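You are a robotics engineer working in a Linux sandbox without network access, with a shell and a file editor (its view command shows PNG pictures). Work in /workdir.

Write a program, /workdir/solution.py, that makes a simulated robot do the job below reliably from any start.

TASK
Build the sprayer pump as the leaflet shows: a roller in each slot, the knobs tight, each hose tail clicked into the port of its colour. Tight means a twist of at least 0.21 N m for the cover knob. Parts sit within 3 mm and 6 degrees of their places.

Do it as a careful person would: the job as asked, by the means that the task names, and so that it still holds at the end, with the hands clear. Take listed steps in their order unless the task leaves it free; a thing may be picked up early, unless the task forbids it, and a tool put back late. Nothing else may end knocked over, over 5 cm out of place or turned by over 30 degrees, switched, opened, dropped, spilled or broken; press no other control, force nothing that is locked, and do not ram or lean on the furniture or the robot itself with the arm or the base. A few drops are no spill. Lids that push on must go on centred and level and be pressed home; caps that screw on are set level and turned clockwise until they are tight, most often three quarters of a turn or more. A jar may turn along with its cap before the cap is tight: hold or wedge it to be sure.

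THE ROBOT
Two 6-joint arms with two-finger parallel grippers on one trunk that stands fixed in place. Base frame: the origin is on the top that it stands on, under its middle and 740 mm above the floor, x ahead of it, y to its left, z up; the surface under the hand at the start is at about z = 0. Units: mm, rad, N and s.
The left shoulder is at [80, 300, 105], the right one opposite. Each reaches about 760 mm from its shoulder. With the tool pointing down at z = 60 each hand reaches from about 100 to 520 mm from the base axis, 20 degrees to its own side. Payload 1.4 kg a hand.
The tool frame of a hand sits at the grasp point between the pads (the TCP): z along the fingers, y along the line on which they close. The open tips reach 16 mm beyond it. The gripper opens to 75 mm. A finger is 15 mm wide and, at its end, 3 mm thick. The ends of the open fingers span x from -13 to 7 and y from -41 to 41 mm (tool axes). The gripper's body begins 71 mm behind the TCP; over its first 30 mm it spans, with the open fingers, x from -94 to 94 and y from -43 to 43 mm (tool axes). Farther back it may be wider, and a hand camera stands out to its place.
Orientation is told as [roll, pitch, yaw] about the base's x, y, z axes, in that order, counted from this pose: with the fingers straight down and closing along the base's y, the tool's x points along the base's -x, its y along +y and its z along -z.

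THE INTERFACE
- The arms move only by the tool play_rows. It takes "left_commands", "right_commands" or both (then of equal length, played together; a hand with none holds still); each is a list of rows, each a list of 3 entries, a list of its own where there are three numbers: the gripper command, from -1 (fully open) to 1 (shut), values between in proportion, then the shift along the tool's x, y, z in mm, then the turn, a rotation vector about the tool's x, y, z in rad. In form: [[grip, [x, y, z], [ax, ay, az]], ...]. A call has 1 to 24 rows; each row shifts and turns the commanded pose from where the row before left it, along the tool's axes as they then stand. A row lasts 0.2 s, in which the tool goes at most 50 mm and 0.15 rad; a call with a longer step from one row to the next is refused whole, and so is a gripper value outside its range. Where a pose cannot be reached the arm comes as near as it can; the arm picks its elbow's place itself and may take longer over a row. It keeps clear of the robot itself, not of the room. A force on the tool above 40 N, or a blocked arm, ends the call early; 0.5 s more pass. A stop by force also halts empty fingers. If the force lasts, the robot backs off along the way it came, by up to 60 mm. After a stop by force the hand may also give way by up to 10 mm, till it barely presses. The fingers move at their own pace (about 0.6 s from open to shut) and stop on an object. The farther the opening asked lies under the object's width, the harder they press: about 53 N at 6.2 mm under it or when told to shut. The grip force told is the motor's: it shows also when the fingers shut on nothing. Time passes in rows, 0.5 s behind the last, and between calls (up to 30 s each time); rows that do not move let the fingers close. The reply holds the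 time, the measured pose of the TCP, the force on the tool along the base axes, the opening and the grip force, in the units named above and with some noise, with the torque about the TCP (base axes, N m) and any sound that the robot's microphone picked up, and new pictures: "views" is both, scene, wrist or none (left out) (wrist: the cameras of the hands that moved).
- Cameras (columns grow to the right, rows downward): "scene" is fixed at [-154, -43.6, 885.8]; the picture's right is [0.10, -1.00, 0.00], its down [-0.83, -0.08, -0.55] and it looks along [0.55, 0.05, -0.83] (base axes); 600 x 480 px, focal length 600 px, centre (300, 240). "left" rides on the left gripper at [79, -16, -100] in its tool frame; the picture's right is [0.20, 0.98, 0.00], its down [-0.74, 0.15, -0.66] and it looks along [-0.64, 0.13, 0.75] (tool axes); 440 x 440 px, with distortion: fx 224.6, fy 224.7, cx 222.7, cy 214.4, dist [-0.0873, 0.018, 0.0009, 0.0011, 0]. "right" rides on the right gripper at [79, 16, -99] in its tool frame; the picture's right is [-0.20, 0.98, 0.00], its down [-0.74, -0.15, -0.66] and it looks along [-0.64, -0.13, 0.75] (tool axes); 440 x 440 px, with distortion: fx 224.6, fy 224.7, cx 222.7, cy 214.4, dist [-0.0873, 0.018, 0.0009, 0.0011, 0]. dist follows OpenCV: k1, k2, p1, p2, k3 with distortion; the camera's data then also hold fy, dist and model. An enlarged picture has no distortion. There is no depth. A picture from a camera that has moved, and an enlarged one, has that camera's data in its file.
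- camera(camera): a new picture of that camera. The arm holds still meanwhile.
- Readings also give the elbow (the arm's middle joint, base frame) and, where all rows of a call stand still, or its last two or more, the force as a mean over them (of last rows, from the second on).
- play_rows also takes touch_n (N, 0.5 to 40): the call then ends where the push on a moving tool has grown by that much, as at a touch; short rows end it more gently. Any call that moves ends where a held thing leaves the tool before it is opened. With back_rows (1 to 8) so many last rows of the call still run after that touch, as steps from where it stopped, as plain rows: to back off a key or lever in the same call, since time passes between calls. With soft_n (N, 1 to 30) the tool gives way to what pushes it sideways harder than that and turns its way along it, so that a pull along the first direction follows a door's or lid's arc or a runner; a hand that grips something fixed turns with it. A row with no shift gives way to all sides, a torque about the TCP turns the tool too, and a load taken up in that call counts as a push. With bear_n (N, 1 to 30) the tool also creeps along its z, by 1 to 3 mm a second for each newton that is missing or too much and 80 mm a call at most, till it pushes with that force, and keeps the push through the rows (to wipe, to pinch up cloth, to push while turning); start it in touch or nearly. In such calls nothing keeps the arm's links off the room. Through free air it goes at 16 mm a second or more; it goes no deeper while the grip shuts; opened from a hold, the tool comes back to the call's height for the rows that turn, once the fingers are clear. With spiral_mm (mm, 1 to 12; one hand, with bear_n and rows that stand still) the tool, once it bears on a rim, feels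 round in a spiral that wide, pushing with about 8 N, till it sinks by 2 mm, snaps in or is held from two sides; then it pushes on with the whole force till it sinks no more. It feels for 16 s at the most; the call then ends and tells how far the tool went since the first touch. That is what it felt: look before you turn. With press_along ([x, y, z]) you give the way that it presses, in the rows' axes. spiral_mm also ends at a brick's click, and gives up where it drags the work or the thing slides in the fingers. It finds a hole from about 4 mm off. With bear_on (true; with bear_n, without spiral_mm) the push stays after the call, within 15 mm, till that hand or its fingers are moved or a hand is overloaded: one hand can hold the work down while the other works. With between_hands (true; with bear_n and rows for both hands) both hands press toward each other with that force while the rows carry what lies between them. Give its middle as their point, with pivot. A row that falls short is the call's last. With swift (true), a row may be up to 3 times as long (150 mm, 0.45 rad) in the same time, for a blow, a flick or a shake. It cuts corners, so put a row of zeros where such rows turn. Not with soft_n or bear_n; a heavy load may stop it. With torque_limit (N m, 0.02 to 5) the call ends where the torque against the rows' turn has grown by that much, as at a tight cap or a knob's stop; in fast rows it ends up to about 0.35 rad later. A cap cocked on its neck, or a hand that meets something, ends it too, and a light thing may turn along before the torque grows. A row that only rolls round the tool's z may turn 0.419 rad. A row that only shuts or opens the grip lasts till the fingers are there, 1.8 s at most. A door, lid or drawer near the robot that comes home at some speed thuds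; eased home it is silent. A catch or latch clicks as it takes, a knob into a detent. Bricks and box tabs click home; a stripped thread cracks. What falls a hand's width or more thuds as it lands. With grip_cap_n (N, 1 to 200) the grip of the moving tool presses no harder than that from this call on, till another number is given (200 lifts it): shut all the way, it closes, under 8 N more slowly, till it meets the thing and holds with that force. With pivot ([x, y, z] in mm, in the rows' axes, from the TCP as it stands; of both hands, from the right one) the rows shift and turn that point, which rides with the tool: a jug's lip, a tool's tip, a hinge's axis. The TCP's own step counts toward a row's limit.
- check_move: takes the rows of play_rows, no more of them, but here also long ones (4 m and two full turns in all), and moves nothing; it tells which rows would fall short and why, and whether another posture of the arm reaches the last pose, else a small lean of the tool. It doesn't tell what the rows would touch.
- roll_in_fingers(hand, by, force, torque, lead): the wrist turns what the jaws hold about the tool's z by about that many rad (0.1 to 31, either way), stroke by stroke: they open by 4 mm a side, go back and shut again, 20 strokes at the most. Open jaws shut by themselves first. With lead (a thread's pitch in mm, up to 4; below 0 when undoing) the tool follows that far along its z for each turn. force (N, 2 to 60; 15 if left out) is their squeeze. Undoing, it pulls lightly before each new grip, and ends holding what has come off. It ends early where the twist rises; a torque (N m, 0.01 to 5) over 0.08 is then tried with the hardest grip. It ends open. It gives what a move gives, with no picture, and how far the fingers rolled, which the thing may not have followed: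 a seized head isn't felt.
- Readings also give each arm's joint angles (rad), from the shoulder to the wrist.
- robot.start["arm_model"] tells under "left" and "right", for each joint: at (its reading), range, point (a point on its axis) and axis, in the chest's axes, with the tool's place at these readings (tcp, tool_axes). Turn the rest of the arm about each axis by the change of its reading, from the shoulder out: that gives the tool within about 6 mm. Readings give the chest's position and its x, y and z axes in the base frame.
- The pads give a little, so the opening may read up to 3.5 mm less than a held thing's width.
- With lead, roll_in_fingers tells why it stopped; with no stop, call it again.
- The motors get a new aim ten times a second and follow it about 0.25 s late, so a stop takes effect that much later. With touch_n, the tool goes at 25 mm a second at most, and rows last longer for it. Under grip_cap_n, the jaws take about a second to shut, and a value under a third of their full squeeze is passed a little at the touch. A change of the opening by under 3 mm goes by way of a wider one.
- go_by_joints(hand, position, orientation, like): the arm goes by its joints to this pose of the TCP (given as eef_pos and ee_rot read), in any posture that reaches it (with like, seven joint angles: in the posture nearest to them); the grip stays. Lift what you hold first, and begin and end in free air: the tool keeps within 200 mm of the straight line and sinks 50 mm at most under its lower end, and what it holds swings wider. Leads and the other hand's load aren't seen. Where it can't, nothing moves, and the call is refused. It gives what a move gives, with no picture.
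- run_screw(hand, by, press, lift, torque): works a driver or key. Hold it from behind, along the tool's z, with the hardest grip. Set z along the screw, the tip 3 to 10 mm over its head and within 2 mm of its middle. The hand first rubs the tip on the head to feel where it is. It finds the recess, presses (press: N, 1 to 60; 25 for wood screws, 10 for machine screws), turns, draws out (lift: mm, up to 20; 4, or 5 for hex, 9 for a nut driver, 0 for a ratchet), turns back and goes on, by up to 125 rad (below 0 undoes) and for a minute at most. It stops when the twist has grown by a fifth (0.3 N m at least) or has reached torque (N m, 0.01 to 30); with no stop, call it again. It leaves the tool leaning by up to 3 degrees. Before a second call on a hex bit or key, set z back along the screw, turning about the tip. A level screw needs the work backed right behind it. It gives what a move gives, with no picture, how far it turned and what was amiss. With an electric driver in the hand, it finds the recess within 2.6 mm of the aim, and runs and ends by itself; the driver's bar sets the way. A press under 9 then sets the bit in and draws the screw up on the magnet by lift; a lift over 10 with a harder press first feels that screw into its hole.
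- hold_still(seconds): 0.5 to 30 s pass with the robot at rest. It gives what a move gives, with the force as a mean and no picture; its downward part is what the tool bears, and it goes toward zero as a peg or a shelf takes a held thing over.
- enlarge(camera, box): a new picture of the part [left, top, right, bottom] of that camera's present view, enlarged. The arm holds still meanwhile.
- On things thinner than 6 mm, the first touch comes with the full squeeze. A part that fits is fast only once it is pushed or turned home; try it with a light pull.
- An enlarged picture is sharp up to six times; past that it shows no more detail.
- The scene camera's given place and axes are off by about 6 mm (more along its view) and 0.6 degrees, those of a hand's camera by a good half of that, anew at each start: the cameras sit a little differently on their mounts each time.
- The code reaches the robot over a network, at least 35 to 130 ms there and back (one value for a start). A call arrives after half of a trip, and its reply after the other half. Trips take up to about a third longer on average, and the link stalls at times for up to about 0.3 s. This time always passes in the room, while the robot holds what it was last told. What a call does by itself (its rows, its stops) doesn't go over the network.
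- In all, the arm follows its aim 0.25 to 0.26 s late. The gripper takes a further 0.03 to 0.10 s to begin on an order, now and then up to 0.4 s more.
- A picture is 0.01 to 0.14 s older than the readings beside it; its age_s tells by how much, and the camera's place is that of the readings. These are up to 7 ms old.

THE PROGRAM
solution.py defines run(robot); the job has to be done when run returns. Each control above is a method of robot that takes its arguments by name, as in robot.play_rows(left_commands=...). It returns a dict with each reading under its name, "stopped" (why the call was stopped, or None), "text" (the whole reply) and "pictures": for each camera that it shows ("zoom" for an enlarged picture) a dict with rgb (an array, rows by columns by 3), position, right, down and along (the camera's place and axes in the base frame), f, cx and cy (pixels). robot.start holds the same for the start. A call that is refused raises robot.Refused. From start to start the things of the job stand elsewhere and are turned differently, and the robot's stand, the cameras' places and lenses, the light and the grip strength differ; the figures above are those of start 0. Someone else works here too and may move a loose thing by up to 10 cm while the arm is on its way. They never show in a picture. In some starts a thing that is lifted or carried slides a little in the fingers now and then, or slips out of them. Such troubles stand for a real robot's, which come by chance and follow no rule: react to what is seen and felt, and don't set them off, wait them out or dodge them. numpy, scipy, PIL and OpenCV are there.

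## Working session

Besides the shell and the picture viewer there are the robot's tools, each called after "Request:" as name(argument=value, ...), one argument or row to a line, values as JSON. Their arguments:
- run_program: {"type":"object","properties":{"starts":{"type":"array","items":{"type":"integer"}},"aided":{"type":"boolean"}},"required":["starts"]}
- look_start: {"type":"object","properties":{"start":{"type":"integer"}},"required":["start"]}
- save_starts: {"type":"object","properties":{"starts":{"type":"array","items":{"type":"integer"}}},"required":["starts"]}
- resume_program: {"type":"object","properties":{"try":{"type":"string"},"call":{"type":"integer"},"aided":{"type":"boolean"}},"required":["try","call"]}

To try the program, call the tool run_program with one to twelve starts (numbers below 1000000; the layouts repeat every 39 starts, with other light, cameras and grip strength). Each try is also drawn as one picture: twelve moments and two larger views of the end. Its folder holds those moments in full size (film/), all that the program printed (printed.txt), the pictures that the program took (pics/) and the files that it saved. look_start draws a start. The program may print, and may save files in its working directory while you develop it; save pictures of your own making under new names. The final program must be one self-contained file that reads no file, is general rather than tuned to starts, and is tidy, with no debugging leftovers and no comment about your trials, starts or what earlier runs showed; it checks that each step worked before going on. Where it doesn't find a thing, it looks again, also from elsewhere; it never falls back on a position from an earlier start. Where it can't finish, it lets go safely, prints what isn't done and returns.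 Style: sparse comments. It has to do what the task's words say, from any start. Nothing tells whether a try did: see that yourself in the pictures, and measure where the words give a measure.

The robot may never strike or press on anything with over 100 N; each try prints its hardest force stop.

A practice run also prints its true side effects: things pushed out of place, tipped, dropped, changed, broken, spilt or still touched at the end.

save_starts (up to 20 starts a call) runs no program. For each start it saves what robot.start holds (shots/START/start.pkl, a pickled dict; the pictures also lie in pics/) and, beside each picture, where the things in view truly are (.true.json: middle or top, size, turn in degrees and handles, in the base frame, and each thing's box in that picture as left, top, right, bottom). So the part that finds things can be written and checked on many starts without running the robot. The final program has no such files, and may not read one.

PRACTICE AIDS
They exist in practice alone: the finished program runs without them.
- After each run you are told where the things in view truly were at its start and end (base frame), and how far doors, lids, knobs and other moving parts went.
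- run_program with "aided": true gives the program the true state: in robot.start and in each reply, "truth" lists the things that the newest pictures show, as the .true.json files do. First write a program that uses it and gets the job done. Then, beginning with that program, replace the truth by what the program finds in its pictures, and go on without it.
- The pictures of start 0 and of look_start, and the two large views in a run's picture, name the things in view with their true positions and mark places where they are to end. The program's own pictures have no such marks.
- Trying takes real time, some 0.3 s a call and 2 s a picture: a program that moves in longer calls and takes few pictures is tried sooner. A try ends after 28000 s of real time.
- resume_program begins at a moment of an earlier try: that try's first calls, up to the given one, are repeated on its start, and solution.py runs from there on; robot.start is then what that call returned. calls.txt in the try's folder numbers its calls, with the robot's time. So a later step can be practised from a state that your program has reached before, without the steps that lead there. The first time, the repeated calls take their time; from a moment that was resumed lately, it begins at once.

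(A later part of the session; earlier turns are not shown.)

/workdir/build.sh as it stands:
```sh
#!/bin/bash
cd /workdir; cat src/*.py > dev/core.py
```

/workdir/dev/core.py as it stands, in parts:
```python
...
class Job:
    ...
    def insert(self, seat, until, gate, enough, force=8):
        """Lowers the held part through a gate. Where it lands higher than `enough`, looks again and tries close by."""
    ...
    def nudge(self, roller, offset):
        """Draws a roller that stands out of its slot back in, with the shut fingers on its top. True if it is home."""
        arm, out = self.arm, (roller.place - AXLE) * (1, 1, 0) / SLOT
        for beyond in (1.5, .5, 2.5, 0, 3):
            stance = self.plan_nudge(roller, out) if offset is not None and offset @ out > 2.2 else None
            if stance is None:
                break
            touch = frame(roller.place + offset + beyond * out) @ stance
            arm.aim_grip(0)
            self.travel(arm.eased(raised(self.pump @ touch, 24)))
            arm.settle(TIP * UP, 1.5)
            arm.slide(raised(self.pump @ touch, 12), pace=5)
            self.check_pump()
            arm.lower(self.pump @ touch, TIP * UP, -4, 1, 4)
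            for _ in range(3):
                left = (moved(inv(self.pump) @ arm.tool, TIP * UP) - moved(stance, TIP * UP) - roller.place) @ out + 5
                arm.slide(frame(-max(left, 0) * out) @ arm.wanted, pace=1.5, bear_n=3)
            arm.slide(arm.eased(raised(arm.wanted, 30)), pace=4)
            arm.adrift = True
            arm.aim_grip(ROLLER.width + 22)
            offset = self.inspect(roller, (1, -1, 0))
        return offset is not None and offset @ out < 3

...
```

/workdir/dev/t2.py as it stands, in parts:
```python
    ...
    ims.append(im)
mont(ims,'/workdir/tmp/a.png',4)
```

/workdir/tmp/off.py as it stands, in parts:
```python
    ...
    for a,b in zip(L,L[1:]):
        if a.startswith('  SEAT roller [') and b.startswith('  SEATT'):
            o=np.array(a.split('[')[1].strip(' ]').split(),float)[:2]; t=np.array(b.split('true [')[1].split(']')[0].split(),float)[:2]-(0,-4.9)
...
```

Request:
run_program(
  starts=[91,94,88,89],
  aided=true,
)

```text
start 91: the program ran to its end; ended at 653 s after 584 calls; force stops 0; side effects: none; picture: runs/055_start91/film.png
truly, at the start (base frame, mm): rotor middle [537.0, 134.0, 60.0], turned -135.0 degrees; roller middle [527.0, 258.0, 30.0], turned -135.0 degrees; roller middle [491.0, 223.0, 30.0], turned -135.0 degrees; roller middle [456.0, 187.0, 30.0], turned -135.0 degrees; roller middle [490.0, 295.0, 30.0], turned -135.0 degrees; roller middle [455.0, 260.0, 30.0], turned -135.0 degrees; roller middle [419.0, 224.0, 30.0], turned -135.0 degrees; pump cover middle [261.0, -140.0, 39.0], turned -135.0 degrees; bearing middle [329.0, 166.0, 24.0], turned -135.0 degrees; cover knob middle [202.0, -4.0, 26.0], turned -135.0 degrees; cover knob middle [158.0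, -47.0, 26.0], turned -135.0 degrees; cover knob middle [114.0, -91.0, 26.0], turned -135.0 degrees; green hose tail middle [279.0, 117.0, 43.0], turned -135.0 degrees; red hose tail middle [237.0, 74.0, 43.0], turned -135.0 degrees; lid middle [315.0, -428.0, 173.0], turned -135.0 degrees; spray can middle [315.0, -428.0, 89.0], turned -135.0 degrees
truly, at the end (base frame, mm): rotor middle [360.0, 50.0, 70.0], turned -135.0 degrees; roller middle [383.0, 44.0, 50.0], turned -151.0 degrees; roller middle [367.0, 27.0, 50.0], turned 160.0 degrees; roller middle [344.0, 33.0, 50.0], turned -11.0 degrees; roller middle [378.0, 67.0, 50.0], turned -158.0 degrees; roller middle [354.0, 72.0, 50.0], turned 165.0 degrees; roller middle [338.0, 56.0, 50.0], turned -142.0 degrees; pump cover middle [261.0, -140.0, 39.0], turned -135.0 degrees; bearing middle [329.0, 166.0, 24.0], turned -135.0 degrees; cover knob middle [202.0, -4.0, 26.0], turned -135.0 degrees; cover knob middle [158.0, -47.0, 26.0], turned -135.0 degrees; cover knob middle [114.0, -91.0, 26.0], turned -135.0 degrees; green hose tail middle [279.0, 117.0, 43.0], turned -135.0 degrees; red hose tail middle [237.0, 74.0, 43.0], turned -135.0 degrees; lid middle [315.0, -428.0, 173.0], turned -135.0 degrees; spray can middle [315.0, -428.0, 89.0], turned -135.0 degrees
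roller 5: it has slid in the fingers
The pump is built.

start 94: the program ran to its end; ended at 478 s after 421 calls; force stops 0; side effects: none; picture: runs/055_start94/film.png
truly, at the start (base frame, mm): rotor middle [537.0, 134.0, 60.0], turned -135.0 degrees; roller middle [527.0, 258.0, 30.0], turned -135.0 degrees; roller middle [491.0, 223.0, 30.0], turned -135.0 degrees; roller middle [456.0, 187.0, 30.0], turned -135.0 degrees; roller middle [490.0, 295.0, 30.0], turned -135.0 degrees; roller middle [455.0, 260.0, 30.0], turned -135.0 degrees; roller middle [419.0, 224.0, 30.0], turned -135.0 degrees; pump cover middle [261.0, -140.0, 39.0], turned -135.0 degrees; bearing middle [329.0, 166.0, 24.0], turned -135.0 degrees; cover knob middle [202.0, -4.0, 26.0], turned -135.0 degrees; cover knob middle [158.0, -47.0, 26.0], turned -135.0 degrees; cover knob middle [114.0, -91.0, 26.0], turned -135.0 degrees; green hose tail middle [279.0, 117.0, 43.0], turned -135.0 degrees; red hose tail middle [237.0, 74.0, 43.0], turned -135.0 degrees; lid middle [315.0, -428.0, 173.0], turned -135.0 degrees; spray can middle [315.0, -428.0, 89.0], turned -135.0 degrees
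truly, at the end (base frame, mm): rotor middle [360.0, 50.0, 70.0], turned -135.0 degrees; roller middle [383.0, 44.0, 50.0], turned -143.0 degrees; roller middle [367.0, 28.0, 50.0], turned 158.0 degrees; roller middle [344.0, 33.0, 50.0], turned 13.0 degrees; roller middle [377.0, 67.0, 50.0], turned -103.0 degrees; roller middle [354.0, 72.0, 50.0], turned -108.0 degrees; roller middle [338.0, 55.0, 50.0], turned 87.0 degrees; pump cover middle [261.0, -140.0, 39.0], turned -135.0 degrees; bearing middle [329.0, 166.0, 24.0], turned -135.0 degrees; cover knob middle [202.0, -4.0, 26.0], turned -135.0 degrees; cover knob middle [158.0, -47.0, 26.0], turned -135.0 degrees; cover knob middle [114.0, -91.0, 26.0], turned -135.0 degrees; green hose tail middle [279.0, 117.0, 43.0], turned -135.0 degrees; red hose tail middle [237.0, 74.0, 43.0], turned -135.0 degrees; lid middle [315.0, -428.0, 173.0], turned -135.0 degrees; spray can middle [315.0, -428.0, 89.0], turned -135.0 degrees
The pump is built.

start 88: the program ran to its end; ended at 612 s after 571 calls; force stops 0; side effects: none; picture: runs/055_start88/film.png
truly, at the start (base frame, mm): rotor middle [537.0, 134.0, 60.0], turned -135.0 degrees; roller middle [527.0, 258.0, 30.0], turned -135.0 degrees; roller middle [491.0, 223.0, 30.0], turned -135.0 degrees; roller middle [456.0, 187.0, 30.0], turned -135.0 degrees; roller middle [490.0, 295.0, 30.0], turned -135.0 degrees; roller middle [455.0, 260.0, 30.0], turned -135.0 degrees; roller middle [419.0, 224.0, 30.0], turned -135.0 degrees; pump cover middle [261.0, -140.0, 39.0], turned -135.0 degrees; bearing middle [329.0, 166.0, 24.0], turned -135.0 degrees; cover knob middle [202.0, -4.0, 26.0], turned -135.0 degrees; cover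 knob middle [158.0, -47.0, 26.0], turned -135.0 degrees; cover knob middle [114.0, -91.0, 26.0], turned -135.0 degrees; green hose tail middle [279.0, 117.0, 43.0], turned -135.0 degrees; red hose tail middle [237.0, 74.0, 43.0], turned -135.0 degrees; lid middle [315.0, -428.0, 173.0], turned -135.0 degrees; spray can middle [315.0, -428.0, 89.0], turned -135.0 degrees
truly, at the end (base frame, mm): rotor middle [360.0, 50.0, 70.0], turned -136.0 degrees; roller middle [388.0, 41.0, 50.0], turned -144.0 degrees; roller middle [366.0, 27.0, 50.0], turned -170.0 degrees; roller middle [344.0, 33.0, 50.0], turned 143.0 degrees; roller middle [378.0, 66.0, 50.0], turned -123.0 degrees; roller middle [355.0, 72.0, 50.0], turned -67.0 degrees; roller middle [338.0, 56.0, 50.0], turned 77.0 degrees; pump cover middle [261.0, -140.0, 39.0], turned -135.0 degrees; bearing middle [329.0, 166.0, 24.0], turned -135.0 degrees; cover knob middle [201.0, -4.0, 26.0], turned -135.0 degrees; cover knob middle [158.0, -47.0, 26.0], turned -135.0 degrees; cover knob middle [114.0, -91.0, 26.0], turned -135.0 degrees; green hose tail middle [279.0, 117.0, 43.0], turned -135.0 degrees; red hose tail middle [237.0, 74.0, 43.0], turned -135.0 degrees; lid middle [315.0, -428.0, 173.0], turned -135.0 degrees; spray can middle [315.0, -428.0, 89.0], turned -135.0 degrees
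Not done: the seating of a roller

start 89: the program ran to its end; ended at 522 s after 454 calls; force stops 0; side effects: none; picture: runs/055_start89/film.png
truly, at the start (base frame, mm): rotor middle [537.0, 134.0, 60.0], turned -135.0 degrees; roller middle [527.0, 258.0, 30.0], turned -135.0 degrees; roller middle [491.0, 223.0, 30.0], turned -135.0 degrees; roller middle [456.0, 187.0, 30.0], turned -135.0 degrees; roller middle [490.0, 295.0, 30.0], turned -135.0 degrees; roller middle [455.0, 260.0, 30.0], turned -135.0 degrees; roller middle [419.0, 224.0, 30.0], turned -135.0 degrees; pump cover middle [261.0, -140.0, 39.0], turned -135.0 degrees; bearing middle [329.0, 166.0, 24.0], turned -135.0 degrees; cover knob middle [202.0, -4.0, 26.0], turned -135.0 degrees; cover knob middle [158.0, -47.0, 26.0], turned -135.0 degrees; cover knob middle [114.0, -91.0, 26.0], turned -135.0 degrees; green hose tail middle [279.0, 117.0, 43.0], turned -135.0 degrees; red hose tail middle [237.0, 74.0, 43.0], turned -135.0 degrees; lid middle [315.0, -428.0, 173.0], turned -135.0 degrees; spray can middle [315.0, -428.0, 89.0], turned -135.0 degrees
truly, at the end (base frame, mm): rotor middle [361.0, 50.0, 70.0], turned -135.0 degrees; roller middle [384.0, 44.0, 50.0], turned -144.0 degrees; roller middle [367.0, 27.0, 50.0], turned 173.0 degrees; roller middle [344.0, 33.0, 50.0], turned 127.0 degrees; roller middle [377.0, 67.0, 50.0], turned -121.0 degrees; roller middle [354.0, 73.0, 50.0], turned -60.0 degrees; roller middle [338.0, 55.0, 50.0], turned 78.0 degrees; pump cover middle [261.0, -140.0, 39.0], turned -135.0 degrees; bearing middle [329.0, 166.0, 24.0], turned -135.0 degrees; cover knob middle [202.0, -4.0, 26.0], turned -135.0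 degrees; cover knob middle [158.0, -47.0, 26.0], turned -135.0 degrees; cover knob middle [114.0, -91.0, 26.0], turned -135.0 degrees; green hose tail middle [279.0, 117.0, 43.0], turned -135.0 degrees; red hose tail middle [237.0, 74.0, 43.0], turned -135.0 degrees; lid middle [315.0, -428.0, 173.0], turned -135.0 degrees; spray can middle [315.0, -428.0, 89.0], turned -135.0 degrees
The pump is built.
```

```bash
cd /workdir && cp final_049.py solution.py; for d in runs/055*; do echo "== $d"; grep -E "STEP|NUDGE|STANCE|SEAT roller|FAIL" $d/dbg.txt | sed -E 's/ t [0-9]+ [0-9:]+//; s/  SEAT roller//' | tr '\n' ';' | cut -c1-1500; echo; done
```

```text
== runs/055_start88
STEP rotor call 51;STEP roller 1 call 102; [ 0.52 -0.16 -0.  ];STEP roller 2 call 139; [ 0.01 -0.26 -0.  ];STEP roller 3 call 178; [ 4.75 -0.17  0.03];NUDGE 4.8;STANCE tilt 0.16 along 1.00; [-0.14 -0.22 -0.  ];NUDGED True;STEP roller 4 call 250; [-4.3   0.01 -0.01];NUDGE 4.3;STANCE tilt 0.16 along 0.99; [ 0.37  0.69 -0.  ];NUDGED True;STEP roller 5 call 323; [2.53 4.45 0.01];NUDGE 5.2;STANCE tilt 0.16 along 1.00; [-0.16 -0.35  0.02];NUDGED True;STEP roller 6 call 397; [-4.49  8.71 -0.01];NUDGE 9.9;STANCE tilt 0.16 along 1.00; [-3.99  9.03  0.04];STANCE tilt 0.16 along 1.00; [-3.69  9.22  0.06];STANCE tilt 0.16 along 1.00; [-3.58  8.98  0.03];STANCE tilt 0.16 along 1.00; [-3.2   8.72  0.05];STANCE tilt 0.16 along 1.00; [-1.33  4.75  0.03];NUDGED False;

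== runs/055_start89
STEP rotor call 51;STEP roller 1 call 120; [ 0.13 -0.72 -0.  ];STEP roller 2 call 158; [ 0.28 -1.05  0.01];STEP roller 3 call 201; [ 0.56 -0.11  0.03];STEP roller 4 call 240; [ 0.16 -0.12  0.  ];STEP roller 5 call 281; [3.85 7.05 0.04];NUDGE 7.9;STANCE tilt 0.16 along 0.98; [-0.65 -0.08  0.  ];NUDGED True;STEP roller 6 call 360; [-4.12  7.55 -0.01];NUDGE 8.7;STANCE tilt 0.16 along 1.00; [-1.34  2.92  0.03];STANCE tilt 0.16 along 1.00; [0.45 0.07 0.02];NUDGED True;

== runs/055_start91
STEP rotor call 51;STEP roller 1 call 107; [ 0.32 -0.51  0.03];STEP roller 2 call 148; [-0.18 -0.04 -0.01];STEP roller 3 call 205; [0.03 0.47 0.02];STEP roller 4 call 248; [-0.64  0.01  0.02];STEP roller 5 call 286;FAIL check_hold Failure('it has slid in the fingers');FAIL fetch Failure('it has slid in the fingers'); [3.58 7.06 0.02];NUDGE 8.0;STANCE tilt 0.16 along 1.00; [-0.65 -0.5   0.02];NUDGED True;STEP roller 6 call 396; [-4.39  7.87 -0.02];NUDGE 9.1;STANCE tilt 0.16 along 1.00; [-3.91  8.17 -0.  ];STANCE tilt 0.16 along 1.00; [-3.61  8.11  0.06];STANCE tilt 0.16 along 1.00; [-3.02  6.95  0.07];STANCE tilt 0.16 along 1.00; [-2.77  6.34  0.06];STANCE tilt 0.16 along 1.00; [ 1.12 -0.52 -0.  ];NUDGED True;

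== runs/055_start94
STEP rotor call 51;STEP roller 1 call 105; [ 0.6  -0.14  0.  ];STEP roller 2 call 144; [ 1.11 -0.36 -0.  ];STEP roller 3 call 189; [-0.14  0.12  0.03];STEP roller 4 call 229; [-0.82  0.92 -0.01];STEP roller 5 call 268; [3.19 5.08 0.02];NUDGE 5.9;STANCE tilt 0.16 along 0.98; [-0.29 -0.38  0.02];NUDGED True;STEP roller 6 call 339; [-3.92  7.15  0.04];NUDGE 8.2;STANCE tilt 0.16 along 0.99; [ 1.23 -0.18 -0.  ];NUDGED True;
```

```bash
cd /workdir && python3 - <<'E'
import sys; sys.path.insert(0,'/workdir/tmp'); from ed import *
sub(J,"for beyond in (1.5, .5, 2.5, 0, 3):","for beyond in (1.5, 3, .5, 3.5, 2.5, 0, 3):")
E
./build.sh && timeout 500 python3 dev/mock.py; echo rc $?; grep -c FAIL /tmp/mock/dbg.txt; cp dev/core.py solution.py; cp dev/core.py final_056.py; cp -r src src_056; diff final_049.py solution.py; python3 -m pyflakes solution.py 2>&1 | head -3
```

```text
rc 0
0
462a463
> OVERRUN = .035  # from the end of a joint's told range to its mechanical stop
548,550c549,552
<         """How far the pose keeps the joints off their limits, and the elbow off being too straight for fine work."""
<         joints = self.reach(target)
<         return np.nan_to_num(np.r_[joints - self.limits[:, 0], self.limits[:, 1] - joints, (joints[2] - .4) / 5].min())
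---
>         """How far the pose keeps the joints off their limits and stops, and the elbow off being too straight."""
>         joints, (low, high) = self.reach(target), self.limits.T
>         low, high = np.maximum(low, low - OVERRUN - self.offsets), np.minimum(high, high + OVERRUN - self.offsets)
>         return np.nan_to_num(np.r_[joints - low, high - joints, (joints[2] - .4) / 5].min())
1060,1061c1062,1063
<             found = max([found] + [other for other in fits if other.share > max(.65, found.share + .15)],
<                         key=lambda other: other.count)
---
>             better = [other for other in fits if other.share > max(.65, found.share + .15) and other.count > 24]
>             found = max([found] + better, key=lambda other: other.count)
1222a1225,1233
>     def plan_nudge(self, roller, out):
>         """The tool's pose from a roller's top: flat on it, or leaning with the lower edge on its outer side."""
>         tips = Thing(ROLLER._replace(width=0, depth=-4), upright(roller.place))
>         plans = [(heading(way.yaw) @ out + 10 * min(way.leeway, .06) - tilt / 3, way.yaw, tilt)
>                  for tilt in (0, .16) for way in self.ways(tips, tips.pose, 10, tilt, 0)]
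>         if plans:
>             _, yaw, tilt = max(plans)
>             return hand_pose(4 * out, yaw, tilt) @ frame((-EDGE, 0, -TIP)) if tilt else hand_pose(TIP * UP, yaw, 0)
> 
1224c1235
<         """Draws a roller that stands out of its slot back in, with the shut fingers flat on its top. True if it is home."""
---
>         """Draws a roller that stands out of its slot back in, with the shut fingers on its top. True if it is home."""
1226,1229c1237,1239
<         tips = Thing(ROLLER._replace(width=0, depth=-4), upright(roller.place))
<         for beyond in (1.5, .5, 2.5, 0, 3):
<             ways = self.ways(tips, tips.pose, 10, 0, 0) if offset is not None and offset @ out > 2.5 else []
<             if not ways:
---
>         for beyond in (1.5, 3, .5, 3.5, 2.5, 0, 3):
>             stance = self.plan_nudge(roller, out) if offset is not None and offset @ out > 2.2 else None
>             if stance is None:
1231,1232c1241
<             way = max(ways, key=lambda way: heading(way.yaw) @ out + 10 * min(way.leeway, .06))
<             touch = hand_pose(roller.place + offset + beyond * out + TIP * UP, way.yaw, 0)
---
>             touch = frame(roller.place + offset + beyond * out) @ stance
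1240c1249
<                 left = (moved(inv(self.pump) @ arm.tool, TIP * UP) - roller.place) @ out + 5
---
>                 left = (moved(inv(self.pump) @ arm.tool, TIP * UP) - moved(stance, TIP * UP) - roller.place) @ out + 5
python3.13: No module named pyflakes
```

Request:
run_program(
  starts=[99,100,101,102,103,104,105,106,107,113,115,130],
)

```text
start 99: the program ran to its end; ended at 1363 s after 1009 calls; force stops 0; side effects: none; picture: runs/056_start99/film.png
truly, at the start (base frame, mm): rotor middle [537.0, 134.0, 60.0], turned -135.0 degrees; roller middle [527.0, 258.0, 30.0], turned -135.0 degrees; roller middle [491.0, 223.0, 30.0], turned -135.0 degrees; roller middle [456.0, 187.0, 30.0], turned -135.0 degrees; roller middle [490.0, 295.0, 30.0], turned -135.0 degrees; roller middle [455.0, 260.0, 30.0], turned -135.0 degrees; roller middle [419.0, 224.0, 30.0], turned -135.0 degrees; pump cover middle [261.0, -140.0, 39.0], turned -135.0 degrees; bearing middle [329.0, 166.0, 24.0], turned -135.0 degrees; cover knob middle [202.0, -4.0, 26.0], turned -135.0 degrees; cover knob middle [158.0, -47.0, 26.0], turned -135.0 degrees; cover knob middle [114.0, -91.0, 26.0], turned -135.0 degrees; green hose tail middle [279.0, 117.0, 43.0], turned -135.0 degrees; red hose tail middle [237.0, 74.0, 43.0], turned -135.0 degrees; lid middle [315.0, -428.0, 173.0], turned -135.0 degrees; spray can middle [315.0, -428.0, 89.0], turned -135.0 degrees
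truly, at the end (base frame, mm): rotor middle [361.0, 50.0, 70.0], turned -135.0 degrees; roller middle [384.0, 44.0, 50.0], turned -147.0 degrees; roller middle [344.0, 34.0, 50.0], turned 131.0 degrees; roller middle [378.0, 68.0, 50.0], turned -121.0 degrees; roller middle [355.0, 74.0, 50.0], turned -60.0 degrees; roller middle [337.0, 57.0, 50.0], turned 81.0 degrees; pump cover middle [370.0, 40.0, 79.0], turned -136.0 degrees; bearing middle [361.0, 50.0, 86.0], turned -144.0 degrees; cover knob middle [403.0, 8.0, 88.0], turned -71.0 degrees; cover knob middle [379.0, 100.0, 88.0], turned -29.0 degrees; cover knob middle [311.0, 33.0, 88.0], turned -35.0 degrees; green hose tail middle [425.0, 107.0, 69.0], turned -136.0 degrees; red hose tail middle [303.0, -14.0, 69.0], turned -136.0 degrees; lid middle [315.0, -428.0, 173.0], turned -135.0 degrees; spray can middle [315.0, -428.0, 89.0], turned -135.0 degrees; pump body middle [370.0, 41.0, 49.0], turned -135.0 degrees
The pump is built.

start 100: the program ran to its end; ended at 1323 s after 991 calls; force stops 0; side effects: none; picture: runs/056_start100/film.png
truly, at the start (base frame, mm): rotor middle [537.0, 134.0, 60.0], turned -135.0 degrees; roller middle [527.0, 258.0, 30.0], turned -135.0 degrees; roller middle [491.0, 223.0, 30.0], turned -135.0 degrees; roller middle [456.0, 187.0, 30.0], turned -135.0 degrees; roller middle [490.0, 295.0, 30.0], turned -135.0 degrees; roller middle [455.0, 260.0, 30.0], turned -135.0 degrees; roller middle [419.0, 224.0, 30.0], turned -135.0 degrees; pump cover middle [261.0, -140.0, 39.0], turned -135.0 degrees; bearing middle [329.0, 166.0, 24.0], turned -135.0 degrees; cover knob middle [202.0, -4.0, 26.0], turned -135.0 degrees; cover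 knob middle [158.0, -47.0, 26.0], turned -135.0 degrees; cover knob middle [114.0, -91.0, 26.0], turned -135.0 degrees; green hose tail middle [279.0, 117.0, 43.0], turned -135.0 degrees; red hose tail middle [237.0, 74.0, 43.0], turned -135.0 degrees; lid middle [315.0, -428.0, 173.0], turned -135.0 degrees; spray can middle [315.0, -428.0, 89.0], turned -135.0 degrees
truly, at the end (base frame, mm): rotor middle [361.0, 50.0, 70.0], turned -135.0 degrees; roller middle [384.0, 44.0, 50.0], turned -143.0 degrees; roller middle [367.0, 28.0, 50.0], turned 178.0 degrees; roller middle [345.0, 33.0, 50.0], turned 135.0 degrees; roller middle [378.0, 67.0, 50.0], turned -108.0 degrees; roller middle [355.0, 73.0, 50.0], turned -68.0 degrees; roller middle [338.0, 56.0, 50.0], turned 77.0 degrees; pump cover middle [371.0, 40.0, 79.0], turned -135.0 degrees; bearing middle [361.0, 50.0, 86.0], turned -145.0 degrees; cover knob middle [403.0, 8.0, 88.0], turned -71.0 degrees; cover knob middle [379.0, 100.0, 88.0], turned -25.0 degrees; cover knob middle [311.0, 32.0, 88.0], turned -32.0 degrees; green hose tail middle [425.0, 107.0, 69.0], turned -135.0 degrees; red hose tail middle [303.0, -14.0, 69.0], turned -135.0 degrees; lid middle [315.0, -428.0, 173.0], turned -135.0 degrees; spray can middle [315.0, -428.0, 89.0], turned -135.0 degrees
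bearing: it slipped out of the fingers
bearing: it is no longer where it was
The pump is built.

start 101: the program ran to its end; ended at 1396 s after 1052 calls; force stops 0; side effects: none; picture: runs/056_start101/film.png
truly, at the start (base frame, mm): rotor middle [537.0, 134.0, 60.0], turned -135.0 degrees; roller middle [527.0, 258.0, 30.0], turned -135.0 degrees; roller middle [491.0, 223.0, 30.0], turned -135.0 degrees; roller middle [456.0, 187.0, 30.0], turned -135.0 degrees; roller middle [490.0, 295.0, 30.0], turned -135.0 degrees; roller middle [455.0, 260.0, 30.0], turned -135.0 degrees; roller middle [419.0, 224.0, 30.0], turned -135.0 degrees; pump cover middle [261.0, -140.0, 39.0], turned -135.0 degrees; bearing middle [329.0, 166.0, 24.0], turned -135.0 degrees; cover knob middle [202.0, -4.0, 26.0], turned -135.0 degrees; cover knob middle [158.0, -47.0, 26.0], turned -135.0 degrees; cover knob middle [114.0, -91.0, 26.0], turned -135.0 degrees; green hose tail middle [279.0, 117.0, 43.0], turned -135.0 degrees; red hose tail middle [237.0, 74.0, 43.0], turned -135.0 degrees; lid middle [315.0, -428.0, 173.0], turned -135.0 degrees; spray can middle [315.0, -428.0, 89.0], turned -135.0 degrees
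truly, at the end (base frame, mm): rotor middle [361.0, 50.0, 70.0], turned -135.0 degrees; roller middle [385.0, 43.0, 50.0], turned -144.0 degrees; roller middle [344.0, 33.0, 50.0], turned 110.0 degrees; roller middle [378.0, 66.0, 50.0], turned -104.0 degrees; roller middle [355.0, 72.0, 50.0], turned -61.0 degrees; roller middle [339.0, 56.0, 50.0], turned 79.0 degrees; pump cover middle [371.0, 40.0, 79.0], turned -135.0 degrees; bearing middle [361.0, 50.0, 86.0], turned -144.0 degrees; cover knob middle [403.0, 7.0, 88.0], turned -73.0 degrees; cover knob middle [379.0, 100.0, 88.0], turned -33.0 degrees; cover knob middle [311.0, 32.0, 88.0], turned -35.0 degrees; green hose tail middle [426.0, 107.0, 69.0], turned -133.0 degrees; red hose tail middle [303.0, -14.0, 69.0], turned -135.0 degrees; lid middle [315.0, -428.0, 173.0], turned -135.0 degrees; spray can middle [315.0, -428.0, 89.0], turned -135.0 degrees; pump body middle [370.0, 41.0, 49.0], turned -135.0 degrees
The pump is built.

start 102: the program ran to its end; ended at 1285 s after 946 calls; force stops 0; side effects: none; picture: runs/056_start102/film.png
truly, at the start (base frame, mm): rotor middle [537.0, 134.0, 60.0], turned -135.0 degrees; roller middle [527.0, 258.0, 30.0], turned -135.0 degrees; roller middle [491.0, 223.0, 30.0], turned -135.0 degrees; roller middle [456.0, 187.0, 30.0], turned -135.0 degrees; roller middle [490.0, 295.0, 30.0], turned -135.0 degrees; roller middle [455.0, 260.0, 30.0], turned -135.0 degrees; roller middle [419.0, 224.0, 30.0], turned -135.0 degrees; pump cover middle [261.0, -140.0, 39.0], turned -135.0 degrees; bearing middle [329.0, 166.0, 24.0], turned -135.0 degrees; cover knob middle [202.0, -4.0, 26.0], turned -135.0 degrees; cover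 knob middle [158.0, -47.0, 26.0], turned -135.0 degrees; cover knob middle [114.0, -91.0, 26.0], turned -135.0 degrees; green hose tail middle [279.0, 117.0, 43.0], turned -135.0 degrees; red hose tail middle [237.0, 74.0, 43.0], turned -135.0 degrees; lid middle [315.0, -428.0, 173.0], turned -135.0 degrees; spray can middle [315.0, -428.0, 89.0], turned -135.0 degrees
truly, at the end (base frame, mm): rotor middle [361.0, 50.0, 70.0], turned -136.0 degrees; roller middle [385.0, 43.0, 50.0], turned -148.0 degrees; roller middle [344.0, 33.0, 50.0], turned 137.0 degrees; roller middle [377.0, 66.0, 50.0], turned -106.0 degrees; roller middle [355.0, 72.0, 50.0], turned -68.0 degrees; roller middle [338.0, 56.0, 50.0], turned 82.0 degrees; pump cover middle [370.0, 40.0, 79.0], turned -135.0 degrees; bearing middle [361.0, 49.0, 86.0], turned -151.0 degrees; cover knob middle [403.0, 7.0, 88.0], turned -74.0 degrees; cover knob middle [378.0, 99.0, 88.0], turned -23.0 degrees; cover knob middle [311.0, 32.0, 88.0], turned -31.0 degrees; green hose tail middle [425.0, 107.0, 69.0], turned -135.0 degrees; red hose tail middle [303.0, -14.0, 69.0], turned -135.0 degrees; lid middle [315.0, -428.0, 173.0], turned -135.0 degrees; spray can middle [315.0, -428.0, 89.0], turned -135.0 degrees; ear defenders middle [159.0, -499.0, 41.0], turned -155.0 degrees
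The pump is built.

start 103: the program ran to its end; ended at 1346 s after 1034 calls; force stops 0; side effects: none; picture: runs/056_start103/film.png
truly, at the start (base frame, mm): rotor middle [537.0, 134.0, 60.0], turned -135.0 degrees; roller middle [527.0, 258.0, 30.0], turned -135.0 degrees; roller middle [491.0, 223.0, 30.0], turned -135.0 degrees; roller middle [456.0, 187.0, 30.0], turned -135.0 degrees; roller middle [490.0, 295.0, 30.0], turned -135.0 degrees; roller middle [455.0, 260.0, 30.0], turned -135.0 degrees; roller middle [419.0, 224.0, 30.0], turned -135.0 degrees; pump cover middle [261.0, -140.0, 39.0], turned -135.0 degrees; bearing middle [329.0, 166.0, 24.0], turned -135.0 degrees; cover knob middle [202.0, -4.0, 26.0], turned -135.0 degrees; cover knob middle [158.0, -47.0, 26.0], turned -135.0 degrees; cover knob middle [114.0, -91.0, 26.0], turned -135.0 degrees; green hose tail middle [279.0, 117.0, 43.0], turned -135.0 degrees; red hose tail middle [237.0, 74.0, 43.0], turned -135.0 degrees; lid middle [315.0, -428.0, 173.0], turned -135.0 degrees; spray can middle [315.0, -428.0, 89.0], turned -135.0 degrees
truly, at the end (base frame, mm): rotor middle [360.0, 51.0, 70.0], turned -135.0 degrees; roller middle [384.0, 45.0, 50.0], turned -142.0 degrees; roller middle [367.0, 28.0, 50.0], turned 158.0 degrees; roller middle [344.0, 34.0, 50.0], turned 1.0 degrees; roller middle [377.0, 68.0, 50.0], turned -106.0 degrees; roller middle [354.0, 74.0, 50.0], turned -105.0 degrees; roller middle [338.0, 57.0, 50.0], turned 85.0 degrees; pump cover middle [370.0, 42.0, 79.0], turned -135.0 degrees; bearing middle [360.0, 51.0, 86.0], turned -150.0 degrees; cover knob middle [403.0, 8.0, 88.0], turned -78.0 degrees; cover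 knob middle [378.0, 100.0, 88.0], turned -40.0 degrees; cover knob middle [311.0, 33.0, 88.0], turned -41.0 degrees; green hose tail middle [425.0, 108.0, 69.0], turned -135.0 degrees; red hose tail middle [303.0, -14.0, 69.0], turned -135.0 degrees; lid middle [315.0, -428.0, 173.0], turned -135.0 degrees; spray can middle [315.0, -428.0, 89.0], turned -135.0 degrees
The pump is built.

start 104: the program ran to its end; ended at 1258 s after 935 calls; force stops 0; side effects: none; picture: runs/056_start104/film.png
truly, at the start (base frame, mm): rotor middle [537.0, 134.0, 60.0], turned -135.0 degrees; roller middle [527.0, 258.0, 30.0], turned -135.0 degrees; roller middle [491.0, 223.0, 30.0], turned -135.0 degrees; roller middle [456.0, 187.0, 30.0], turned -135.0 degrees; roller middle [490.0, 295.0, 30.0], turned -135.0 degrees; roller middle [455.0, 260.0, 30.0], turned -135.0 degrees; roller middle [419.0, 224.0, 30.0], turned -135.0 degrees; pump cover middle [261.0, -140.0, 39.0], turned -135.0 degrees; bearing middle [329.0, 166.0, 24.0], turned -135.0 degrees; cover knob middle [202.0, -4.0, 26.0], turned -135.0 degrees; cover knob middle [158.0, -47.0, 26.0], turned -135.0 degrees; cover knob middle [114.0, -91.0, 26.0], turned -135.0 degrees; green hose tail middle [279.0, 117.0, 43.0], turned -135.0 degrees; red hose tail middle [237.0, 74.0, 43.0], turned -135.0 degrees; lid middle [315.0, -428.0, 173.0], turned -135.0 degrees; spray can middle [315.0, -428.0, 89.0], turned -135.0 degrees
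truly, at the end (base frame, mm): rotor middle [361.0, 50.0, 70.0], turned -136.0 degrees; roller middle [384.0, 43.0, 50.0], turned -144.0 degrees; roller middle [343.0, 33.0, 50.0], turned 143.0 degrees; roller middle [377.0, 66.0, 50.0], turned -122.0 degrees; roller middle [355.0, 75.0, 50.0], turned -74.0 degrees; roller middle [337.0, 57.0, 50.0], turned 80.0 degrees; pump cover middle [370.0, 40.0, 79.0], turned -136.0 degrees; bearing middle [361.0, 50.0, 86.0], turned -145.0 degrees; cover knob middle [403.0, 8.0, 88.0], turned -80.0 degrees; cover knob middle [379.0, 100.0, 88.0], turned -30.0 degrees; cover knob middle [311.0, 33.0, 88.0], turned -38.0 degrees; green hose tail middle [425.0, 107.0, 69.0], turned -135.0 degrees; red hose tail middle [303.0, -14.0, 69.0], turned -135.0 degrees; lid middle [315.0, -428.0, 173.0], turned -135.0 degrees; spray can middle [315.0, -428.0, 89.0], turned -135.0 degrees; pump body middle [370.0, 41.0, 49.0], turned -135.0 degrees
The pump is built.

start 105: the program ran to its end; ended at 1310 s after 988 calls; force stops 0; side effects: none; picture: runs/056_start105/film.png
truly, at the start (base frame, mm): rotor middle [537.0, 134.0, 60.0], turned -135.0 degrees; roller middle [527.0, 258.0, 30.0], turned -135.0 degrees; roller middle [491.0, 223.0, 30.0], turned -135.0 degrees; roller middle [456.0, 187.0, 30.0], turned -135.0 degrees; roller middle [490.0, 295.0, 30.0], turned -135.0 degrees; roller middle [455.0, 260.0, 30.0], turned -135.0 degrees; roller middle [419.0, 224.0, 30.0], turned -135.0 degrees; pump cover middle [261.0, -140.0, 39.0], turned -135.0 degrees; bearing middle [329.0, 166.0, 24.0], turned -135.0 degrees; cover knob middle [202.0, -4.0, 26.0], turned -135.0 degrees; green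 hose tail middle [279.0, 117.0, 43.0], turned -135.0 degrees; red hose tail middle [237.0, 74.0, 43.0], turned -135.0 degrees; lid middle [315.0, -428.0, 173.0], turned -135.0 degrees; spray can middle [315.0, -428.0, 89.0], turned -135.0 degrees; pump body middle [370.0, 40.0, 49.0], turned -135.0 degrees; sprayer pump board middle [357.0, 53.0, 15.0], turned -135.0 degrees
truly, at the end (base frame, mm): rotor middle [360.0, 50.0, 70.0], turned -135.0 degrees; roller middle [383.0, 44.0, 50.0], turned -147.0 degrees; roller middle [366.0, 26.0, 50.0], turned 161.0 degrees; roller middle [343.0, 34.0, 50.0], turned -3.0 degrees; roller middle [377.0, 67.0, 50.0], turned -153.0 degrees; roller middle [354.0, 73.0, 50.0], turned -104.0 degrees; roller middle [336.0, 56.0, 50.0], turned 85.0 degrees; pump cover middle [370.0, 40.0, 79.0], turned -135.0 degrees; bearing middle [361.0, 50.0, 86.0], turned -142.0 degrees; cover knob middle [403.0, 7.0, 88.0], turned -86.0 degrees; cover knob middle [379.0, 99.0, 88.0], turned -47.0 degrees; cover knob middle [311.0, 32.0, 88.0], turned -48.0 degrees; green hose tail middle [425.0, 107.0, 69.0], turned -135.0 degrees; red hose tail middle [303.0, -14.0, 69.0], turned -135.0 degrees; lid middle [315.0, -428.0, 173.0], turned -135.0 degrees; spray can middle [315.0, -428.0, 89.0], turned -135.0 degrees
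The pump is built.

start 106: the program ran to its end; ended at 1336 s after 977 calls; force stops 0; side effects: none; picture: runs/056_start106/film.png
truly, at the start (base frame, mm): rotor middle [537.0, 134.0, 60.0], turned -135.0 degrees; roller middle [527.0, 258.0, 30.0], turned -135.0 degrees; roller middle [491.0, 223.0, 30.0], turned -135.0 degrees; roller middle [456.0, 187.0, 30.0], turned -135.0 degrees; roller middle [490.0, 295.0, 30.0], turned -135.0 degrees; roller middle [455.0, 260.0, 30.0], turned -135.0 degrees; roller middle [419.0, 224.0, 30.0], turned -135.0 degrees; pump cover middle [261.0, -140.0, 39.0], turned -135.0 degrees; bearing middle [329.0, 166.0, 24.0], turned -135.0 degrees; cover knob middle [202.0, -4.0, 26.0], turned -135.0 degrees; cover knob middle [158.0, -47.0, 26.0], turned -135.0 degrees; cover knob middle [114.0, -91.0, 26.0], turned -135.0 degrees; green hose tail middle [279.0, 117.0, 43.0], turned -135.0 degrees; red hose tail middle [237.0, 74.0, 43.0], turned -135.0 degrees; lid middle [315.0, -428.0, 173.0], turned -135.0 degrees; spray can middle [315.0, -428.0, 89.0], turned -135.0 degrees
truly, at the end (base frame, mm): rotor middle [361.0, 50.0, 70.0], turned -135.0 degrees; roller middle [384.0, 44.0, 50.0], turned -155.0 degrees; roller middle [345.0, 33.0, 50.0], turned 145.0 degrees; roller middle [377.0, 66.0, 50.0], turned -119.0 degrees; roller middle [355.0, 72.0, 50.0], turned -60.0 degrees; roller middle [338.0, 55.0, 50.0], turned 82.0 degrees; pump cover middle [371.0, 40.0, 79.0], turned -135.0 degrees; bearing middle [361.0, 50.0, 86.0], turned -144.0 degrees; cover knob middle [403.0, 7.0, 88.0], turned -64.0 degrees; cover knob middle [379.0, 99.0, 88.0], turned -26.0 degrees; cover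 knob middle [311.0, 32.0, 88.0], turned -36.0 degrees; green hose tail middle [425.0, 107.0, 69.0], turned -134.0 degrees; red hose tail middle [303.0, -14.0, 69.0], turned -135.0 degrees; lid middle [315.0, -428.0, 173.0], turned -135.0 degrees; spray can middle [315.0, -428.0, 89.0], turned -135.0 degrees; pump body middle [370.0, 40.0, 49.0], turned -135.0 degrees
The pump is built.

start 107: the program ran to its end; ended at 1371 s after 986 calls; force stops 0; side effects: none; picture: runs/056_start107/film.png
truly, at the start (base frame, mm): rotor middle [537.0, 134.0, 60.0], turned -135.0 degrees; roller middle [527.0, 258.0, 30.0], turned -135.0 degrees; roller middle [491.0, 223.0, 30.0], turned -135.0 degrees; roller middle [456.0, 187.0, 30.0], turned -135.0 degrees; roller middle [490.0, 295.0, 30.0], turned -135.0 degrees; roller middle [455.0, 260.0, 30.0], turned -135.0 degrees; roller middle [419.0, 224.0, 30.0], turned -135.0 degrees; pump cover middle [261.0, -140.0, 39.0], turned -135.0 degrees; bearing middle [329.0, 166.0, 24.0], turned -135.0 degrees; cover knob middle [202.0, -4.0, 26.0], turned -135.0 degrees; cover knob middle [158.0, -47.0, 26.0], turned -135.0 degrees; cover knob middle [114.0, -91.0, 26.0], turned -135.0 degrees; green hose tail middle [279.0, 117.0, 43.0], turned -135.0 degrees; red hose tail middle [237.0, 74.0, 43.0], turned -135.0 degrees; lid middle [315.0, -428.0, 173.0], turned -135.0 degrees; spray can middle [315.0, -428.0, 89.0], turned -135.0 degrees
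truly, at the end (base frame, mm): rotor middle [361.0, 50.0, 70.0], turned -135.0 degrees; roller middle [383.0, 44.0, 50.0], turned -136.0 degrees; roller middle [344.0, 33.0, 50.0], turned 134.0 degrees; roller middle [378.0, 66.0, 50.0], turned -121.0 degrees; roller middle [354.0, 73.0, 50.0], turned -61.0 degrees; roller middle [337.0, 56.0, 50.0], turned 83.0 degrees; pump cover middle [370.0, 40.0, 79.0], turned -135.0 degrees; bearing middle [361.0, 50.0, 86.0], turned -149.0 degrees; cover knob middle [403.0, 8.0, 88.0], turned -73.0 degrees; cover knob middle [379.0, 100.0, 88.0], turned -30.0 degrees; cover knob middle [311.0, 33.0, 88.0], turned -37.0 degrees; green hose tail middle [425.0, 107.0, 69.0], turned -135.0 degrees; red hose tail middle [303.0, -14.0, 69.0], turned -135.0 degrees; lid middle [315.0, -428.0, 173.0], turned -135.0 degrees; spray can middle [315.0, -428.0, 89.0], turned -135.0 degrees; ear defenders middle [159.0, -499.0, 41.0], turned -155.0 degrees
The pump is built.

start 113: the program ran to its end; ended at 1340 s after 1020 calls; force stops 0; side effects: none; picture: runs/056_start113/film.png
truly, at the start (base frame, mm): rotor middle [537.0, 134.0, 60.0], turned -135.0 degrees; roller middle [527.0, 258.0, 30.0], turned -135.0 degrees; roller middle [491.0, 223.0, 30.0], turned -135.0 degrees; roller middle [456.0, 187.0, 30.0], turned -135.0 degrees; roller middle [490.0, 295.0, 30.0], turned -135.0 degrees; roller middle [455.0, 260.0, 30.0], turned -135.0 degrees; roller middle [419.0, 224.0, 30.0], turned -135.0 degrees; pump cover middle [261.0, -140.0, 39.0], turned -135.0 degrees; bearing middle [329.0, 166.0, 24.0], turned -135.0 degrees; cover knob middle [202.0, -4.0, 26.0], turned -135.0 degrees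; cover knob middle [158.0, -47.0, 26.0], turned -135.0 degrees; cover knob middle [114.0, -91.0, 26.0], turned -135.0 degrees; green hose tail middle [279.0, 117.0, 43.0], turned -135.0 degrees; red hose tail middle [237.0, 74.0, 43.0], turned -135.0 degrees; lid middle [315.0, -428.0, 173.0], turned -135.0 degrees; spray can middle [315.0, -428.0, 89.0], turned -135.0 degrees
truly, at the end (base frame, mm): rotor middle [360.0, 50.0, 70.0], turned -135.0 degrees; roller middle [383.0, 44.0, 50.0], turned -141.0 degrees; roller middle [344.0, 34.0, 50.0], turned 135.0 degrees; roller middle [377.0, 67.0, 50.0], turned -104.0 degrees; roller middle [354.0, 73.0, 50.0], turned -67.0 degrees; roller middle [337.0, 57.0, 50.0], turned 78.0 degrees; pump cover middle [369.0, 41.0, 79.0], turned -135.0 degrees; bearing middle [360.0, 50.0, 86.0], turned -146.0 degrees; cover knob middle [402.0, 8.0, 88.0], turned -73.0 degrees; cover knob middle [378.0, 100.0, 88.0], turned -27.0 degrees; cover knob middle [310.0, 33.0, 88.0], turned -38.0 degrees; green hose tail middle [424.0, 108.0, 69.0], turned -134.0 degrees; red hose tail middle [303.0, -14.0, 69.0], turned -135.0 degrees; lid middle [315.0, -428.0, 173.0], turned -135.0 degrees; spray can middle [315.0, -428.0, 89.0], turned -135.0 degrees; ear defenders middle [159.0, -499.0, 41.0], turned -155.0 degrees
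The pump is built.

start 115: the program ran to its end; ended at 1456 s after 1012 calls; force stops 0; side effects: none; picture: runs/056_start115/film.png
truly, at the start (base frame, mm): rotor middle [537.0, 134.0, 60.0], turned -135.0 degrees; roller middle [527.0, 258.0, 30.0], turned -135.0 degrees; roller middle [491.0, 223.0, 30.0], turned -135.0 degrees; roller middle [456.0, 187.0, 30.0], turned -135.0 degrees; roller middle [490.0, 295.0, 30.0], turned -135.0 degrees; roller middle [455.0, 260.0, 30.0], turned -135.0 degrees; roller middle [419.0, 224.0, 30.0], turned -135.0 degrees; pump cover middle [261.0, -140.0, 39.0], turned -135.0 degrees; bearing middle [329.0, 166.0, 24.0], turned -135.0 degrees; cover knob middle [202.0, -4.0, 26.0], turned -135.0 degrees; cover knob middle [158.0, -47.0, 26.0], turned -135.0 degrees; cover knob middle [114.0, -91.0, 26.0], turned -135.0 degrees; green hose tail middle [279.0, 117.0, 43.0], turned -135.0 degrees; red hose tail middle [237.0, 74.0, 43.0], turned -135.0 degrees; lid middle [315.0, -428.0, 173.0], turned -135.0 degrees; spray can middle [315.0, -428.0, 89.0], turned -135.0 degrees
truly, at the end (base frame, mm): rotor middle [360.0, 50.0, 70.0], turned -135.0 degrees; roller middle [383.0, 44.0, 50.0], turned -157.0 degrees; roller middle [344.0, 33.0, 50.0], turned 144.0 degrees; roller middle [377.0, 66.0, 50.0], turned -123.0 degrees; roller middle [355.0, 73.0, 50.0], turned -66.0 degrees; roller middle [337.0, 56.0, 50.0], turned 77.0 degrees; pump cover middle [370.0, 40.0, 79.0], turned -135.0 degrees; bearing middle [360.0, 50.0, 86.0], turned -156.0 degrees; cover knob middle [403.0, 7.0, 88.0], turned -67.0 degrees; cover knob middle [378.0, 99.0, 88.0], turned -27.0 degrees; cover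 knob middle [311.0, 32.0, 88.0], turned -35.0 degrees; green hose tail middle [425.0, 107.0, 69.0], turned -135.0 degrees; red hose tail middle [303.0, -14.0, 69.0], turned -136.0 degrees; lid middle [315.0, -428.0, 173.0], turned -135.0 degrees; spray can middle [315.0, -428.0, 89.0], turned -135.0 degrees; pump body middle [370.0, 41.0, 49.0], turned -135.0 degrees
looking round: the pump housing was not found
cover: it slipped out of the fingers
red hose tail: it has slid in the fingers
The pump is built.

start 130: the program ran to its end; ended at 1336 s after 1052 calls; force stops 0; side effects: none; picture: runs/056_start130/film.png
truly, at the start (base frame, mm): rotor middle [537.0, 134.0, 60.0], turned -135.0 degrees; roller middle [527.0, 258.0, 30.0], turned -135.0 degrees; roller middle [491.0, 223.0, 30.0], turned -135.0 degrees; roller middle [456.0, 187.0, 30.0], turned -135.0 degrees; roller middle [490.0, 295.0, 30.0], turned -135.0 degrees; roller middle [455.0, 260.0, 30.0], turned -135.0 degrees; roller middle [419.0, 224.0, 30.0], turned -135.0 degrees; pump cover middle [261.0, -140.0, 39.0], turned -135.0 degrees; bearing middle [329.0, 166.0, 24.0], turned -135.0 degrees; cover knob middle [202.0, -4.0, 26.0], turned -135.0 degrees; cover knob middle [158.0, -47.0, 26.0], turned -135.0 degrees; cover knob middle [114.0, -91.0, 26.0], turned -135.0 degrees; green hose tail middle [279.0, 117.0, 43.0], turned -135.0 degrees; red hose tail middle [237.0, 74.0, 43.0], turned -135.0 degrees; lid middle [315.0, -428.0, 173.0], turned -135.0 degrees; spray can middle [315.0, -428.0, 89.0], turned -135.0 degrees
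truly, at the end (base frame, mm): rotor middle [361.0, 50.0, 70.0], turned -136.0 degrees; roller middle [384.0, 43.0, 50.0], turned -143.0 degrees; roller middle [367.0, 26.0, 50.0], turned 157.0 degrees; roller middle [344.0, 33.0, 50.0], turned -95.0 degrees; roller middle [378.0, 66.0, 50.0], turned -158.0 degrees; roller middle [355.0, 72.0, 50.0], turned 157.0 degrees; roller middle [339.0, 56.0, 50.0], turned -143.0 degrees; pump cover middle [371.0, 40.0, 79.0], turned -135.0 degrees; bearing middle [362.0, 50.0, 86.0], turned -151.0 degrees; cover knob middle [404.0, 7.0, 88.0], turned -80.0 degrees; cover knob middle [379.0, 100.0, 88.0], turned -53.0 degrees; cover knob middle [312.0, 32.0, 88.0], turned -65.0 degrees; green hose tail middle [426.0, 107.0, 69.0], turned -136.0 degrees; red hose tail middle [304.0, -14.0, 69.0], turned -135.0 degrees; lid middle [315.0, -428.0, 173.0], turned -135.0 degrees; spray can middle [315.0, -428.0, 89.0], turned -135.0 degrees
The pump is built.
```

```bash
cd /workdir && cmp solution.py final_056.py && echo same && python3 -m py_compile solution.py && wc -l solution.py && cat tmp/k1.py && python3 tmp/k1.py 056; ls -la tmp/k_*.png
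```

```text
same
1399 solution.py
import glob,json,cv2,sys,numpy as np
run=sys.argv[1]
def pics(d): return sorted(glob.glob(f'{d}/pics/*zoom.png'),key=lambda f:int(f.split('/')[-1].split('_')[0]))
A=[];B=[]
for d in sorted(glob.glob(f'runs/{run}_start*')):
    s=d.split('start')[1]; P=pics(d); F=[json.load(open(p[:-4]+'.json')) for p in P]
    def tag(i):
        im=cv2.imread(P[i]); im=cv2.resize(im,(360,360),interpolation=cv2.INTER_AREA); cv2.putText(im,f"{s} {P[i].split('/')[-1][:-9]}",(4,16),0,.55,(0,255,255),1); return im
    A.append(tag(len(P)-2))
    k=[i for i,f in enumerate(F) if i>60 and f['position'][1]<-30][0]
    B.append(tag(k-1))
for n,X in(('k_end',A),('k_rollers',B)):
    X+=[X[0]*0]*(12-len(X)); cv2.imwrite(f'tmp/{n}.png',np.vstack([np.hstack(X[i:i+4]) for i in(0,4,8)]))
-rw-r--r-- 1 agent agent 2003091 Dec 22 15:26 tmp/k_end.png
-rw-r--r-- 1 agent agent  762072 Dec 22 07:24 tmp/k_green.png
-rw-r--r-- 1 agent agent 1936076 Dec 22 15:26 tmp/k_rollers.png
```

```bash
cd /workdir && grep -n "#" solution.py | head -60; echo ---; grep -nE "open\(|np\.load|imread|imwrite|pickle|truth|save\(" solution.py; echo ---; ls
```

```text
25:# ---------------------------------------------------------------- geometry
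90:# ---------------------------------------------------------------- shapes
92:# Weights on log(r, g, b) that are higher inside an edge than outside it.
334:# ---------------------------------------------------------------- vision
459:# ---------------------------------------------------------------- arm
463:OVERRUN = .035  # from the end of a joint's told range to its mechanical stop
745:# ---------------------------------------------------------------- parts
747:# Each part's frame sits in the middle of its top. shapes: its outline standing, held and fitted;
748:# top: its height on the board; seated: in the pump; depth: how far down the fingertips reach;
749:# period: its symmetry; bulk: enclosing cylinders (radius, low, high); patch: its (hue, size, z)
750:# from afar; edges: how many outline points prove it; slack: how far the fingers open to leave it.
770:TIP, EDGE = 16.0, 5.5  # the fingers' end and their near edge, from the TCP
826:# ---------------------------------------------------------------- the job
---
---
__pycache__
build.sh
dev
final_045.py
final_049.py
final_056.py
mont.py
pics
runs
shots
solution.py
src
src_025
src_026
src_028
src_032
src_044
src_049
src_056
start0
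tmp
```

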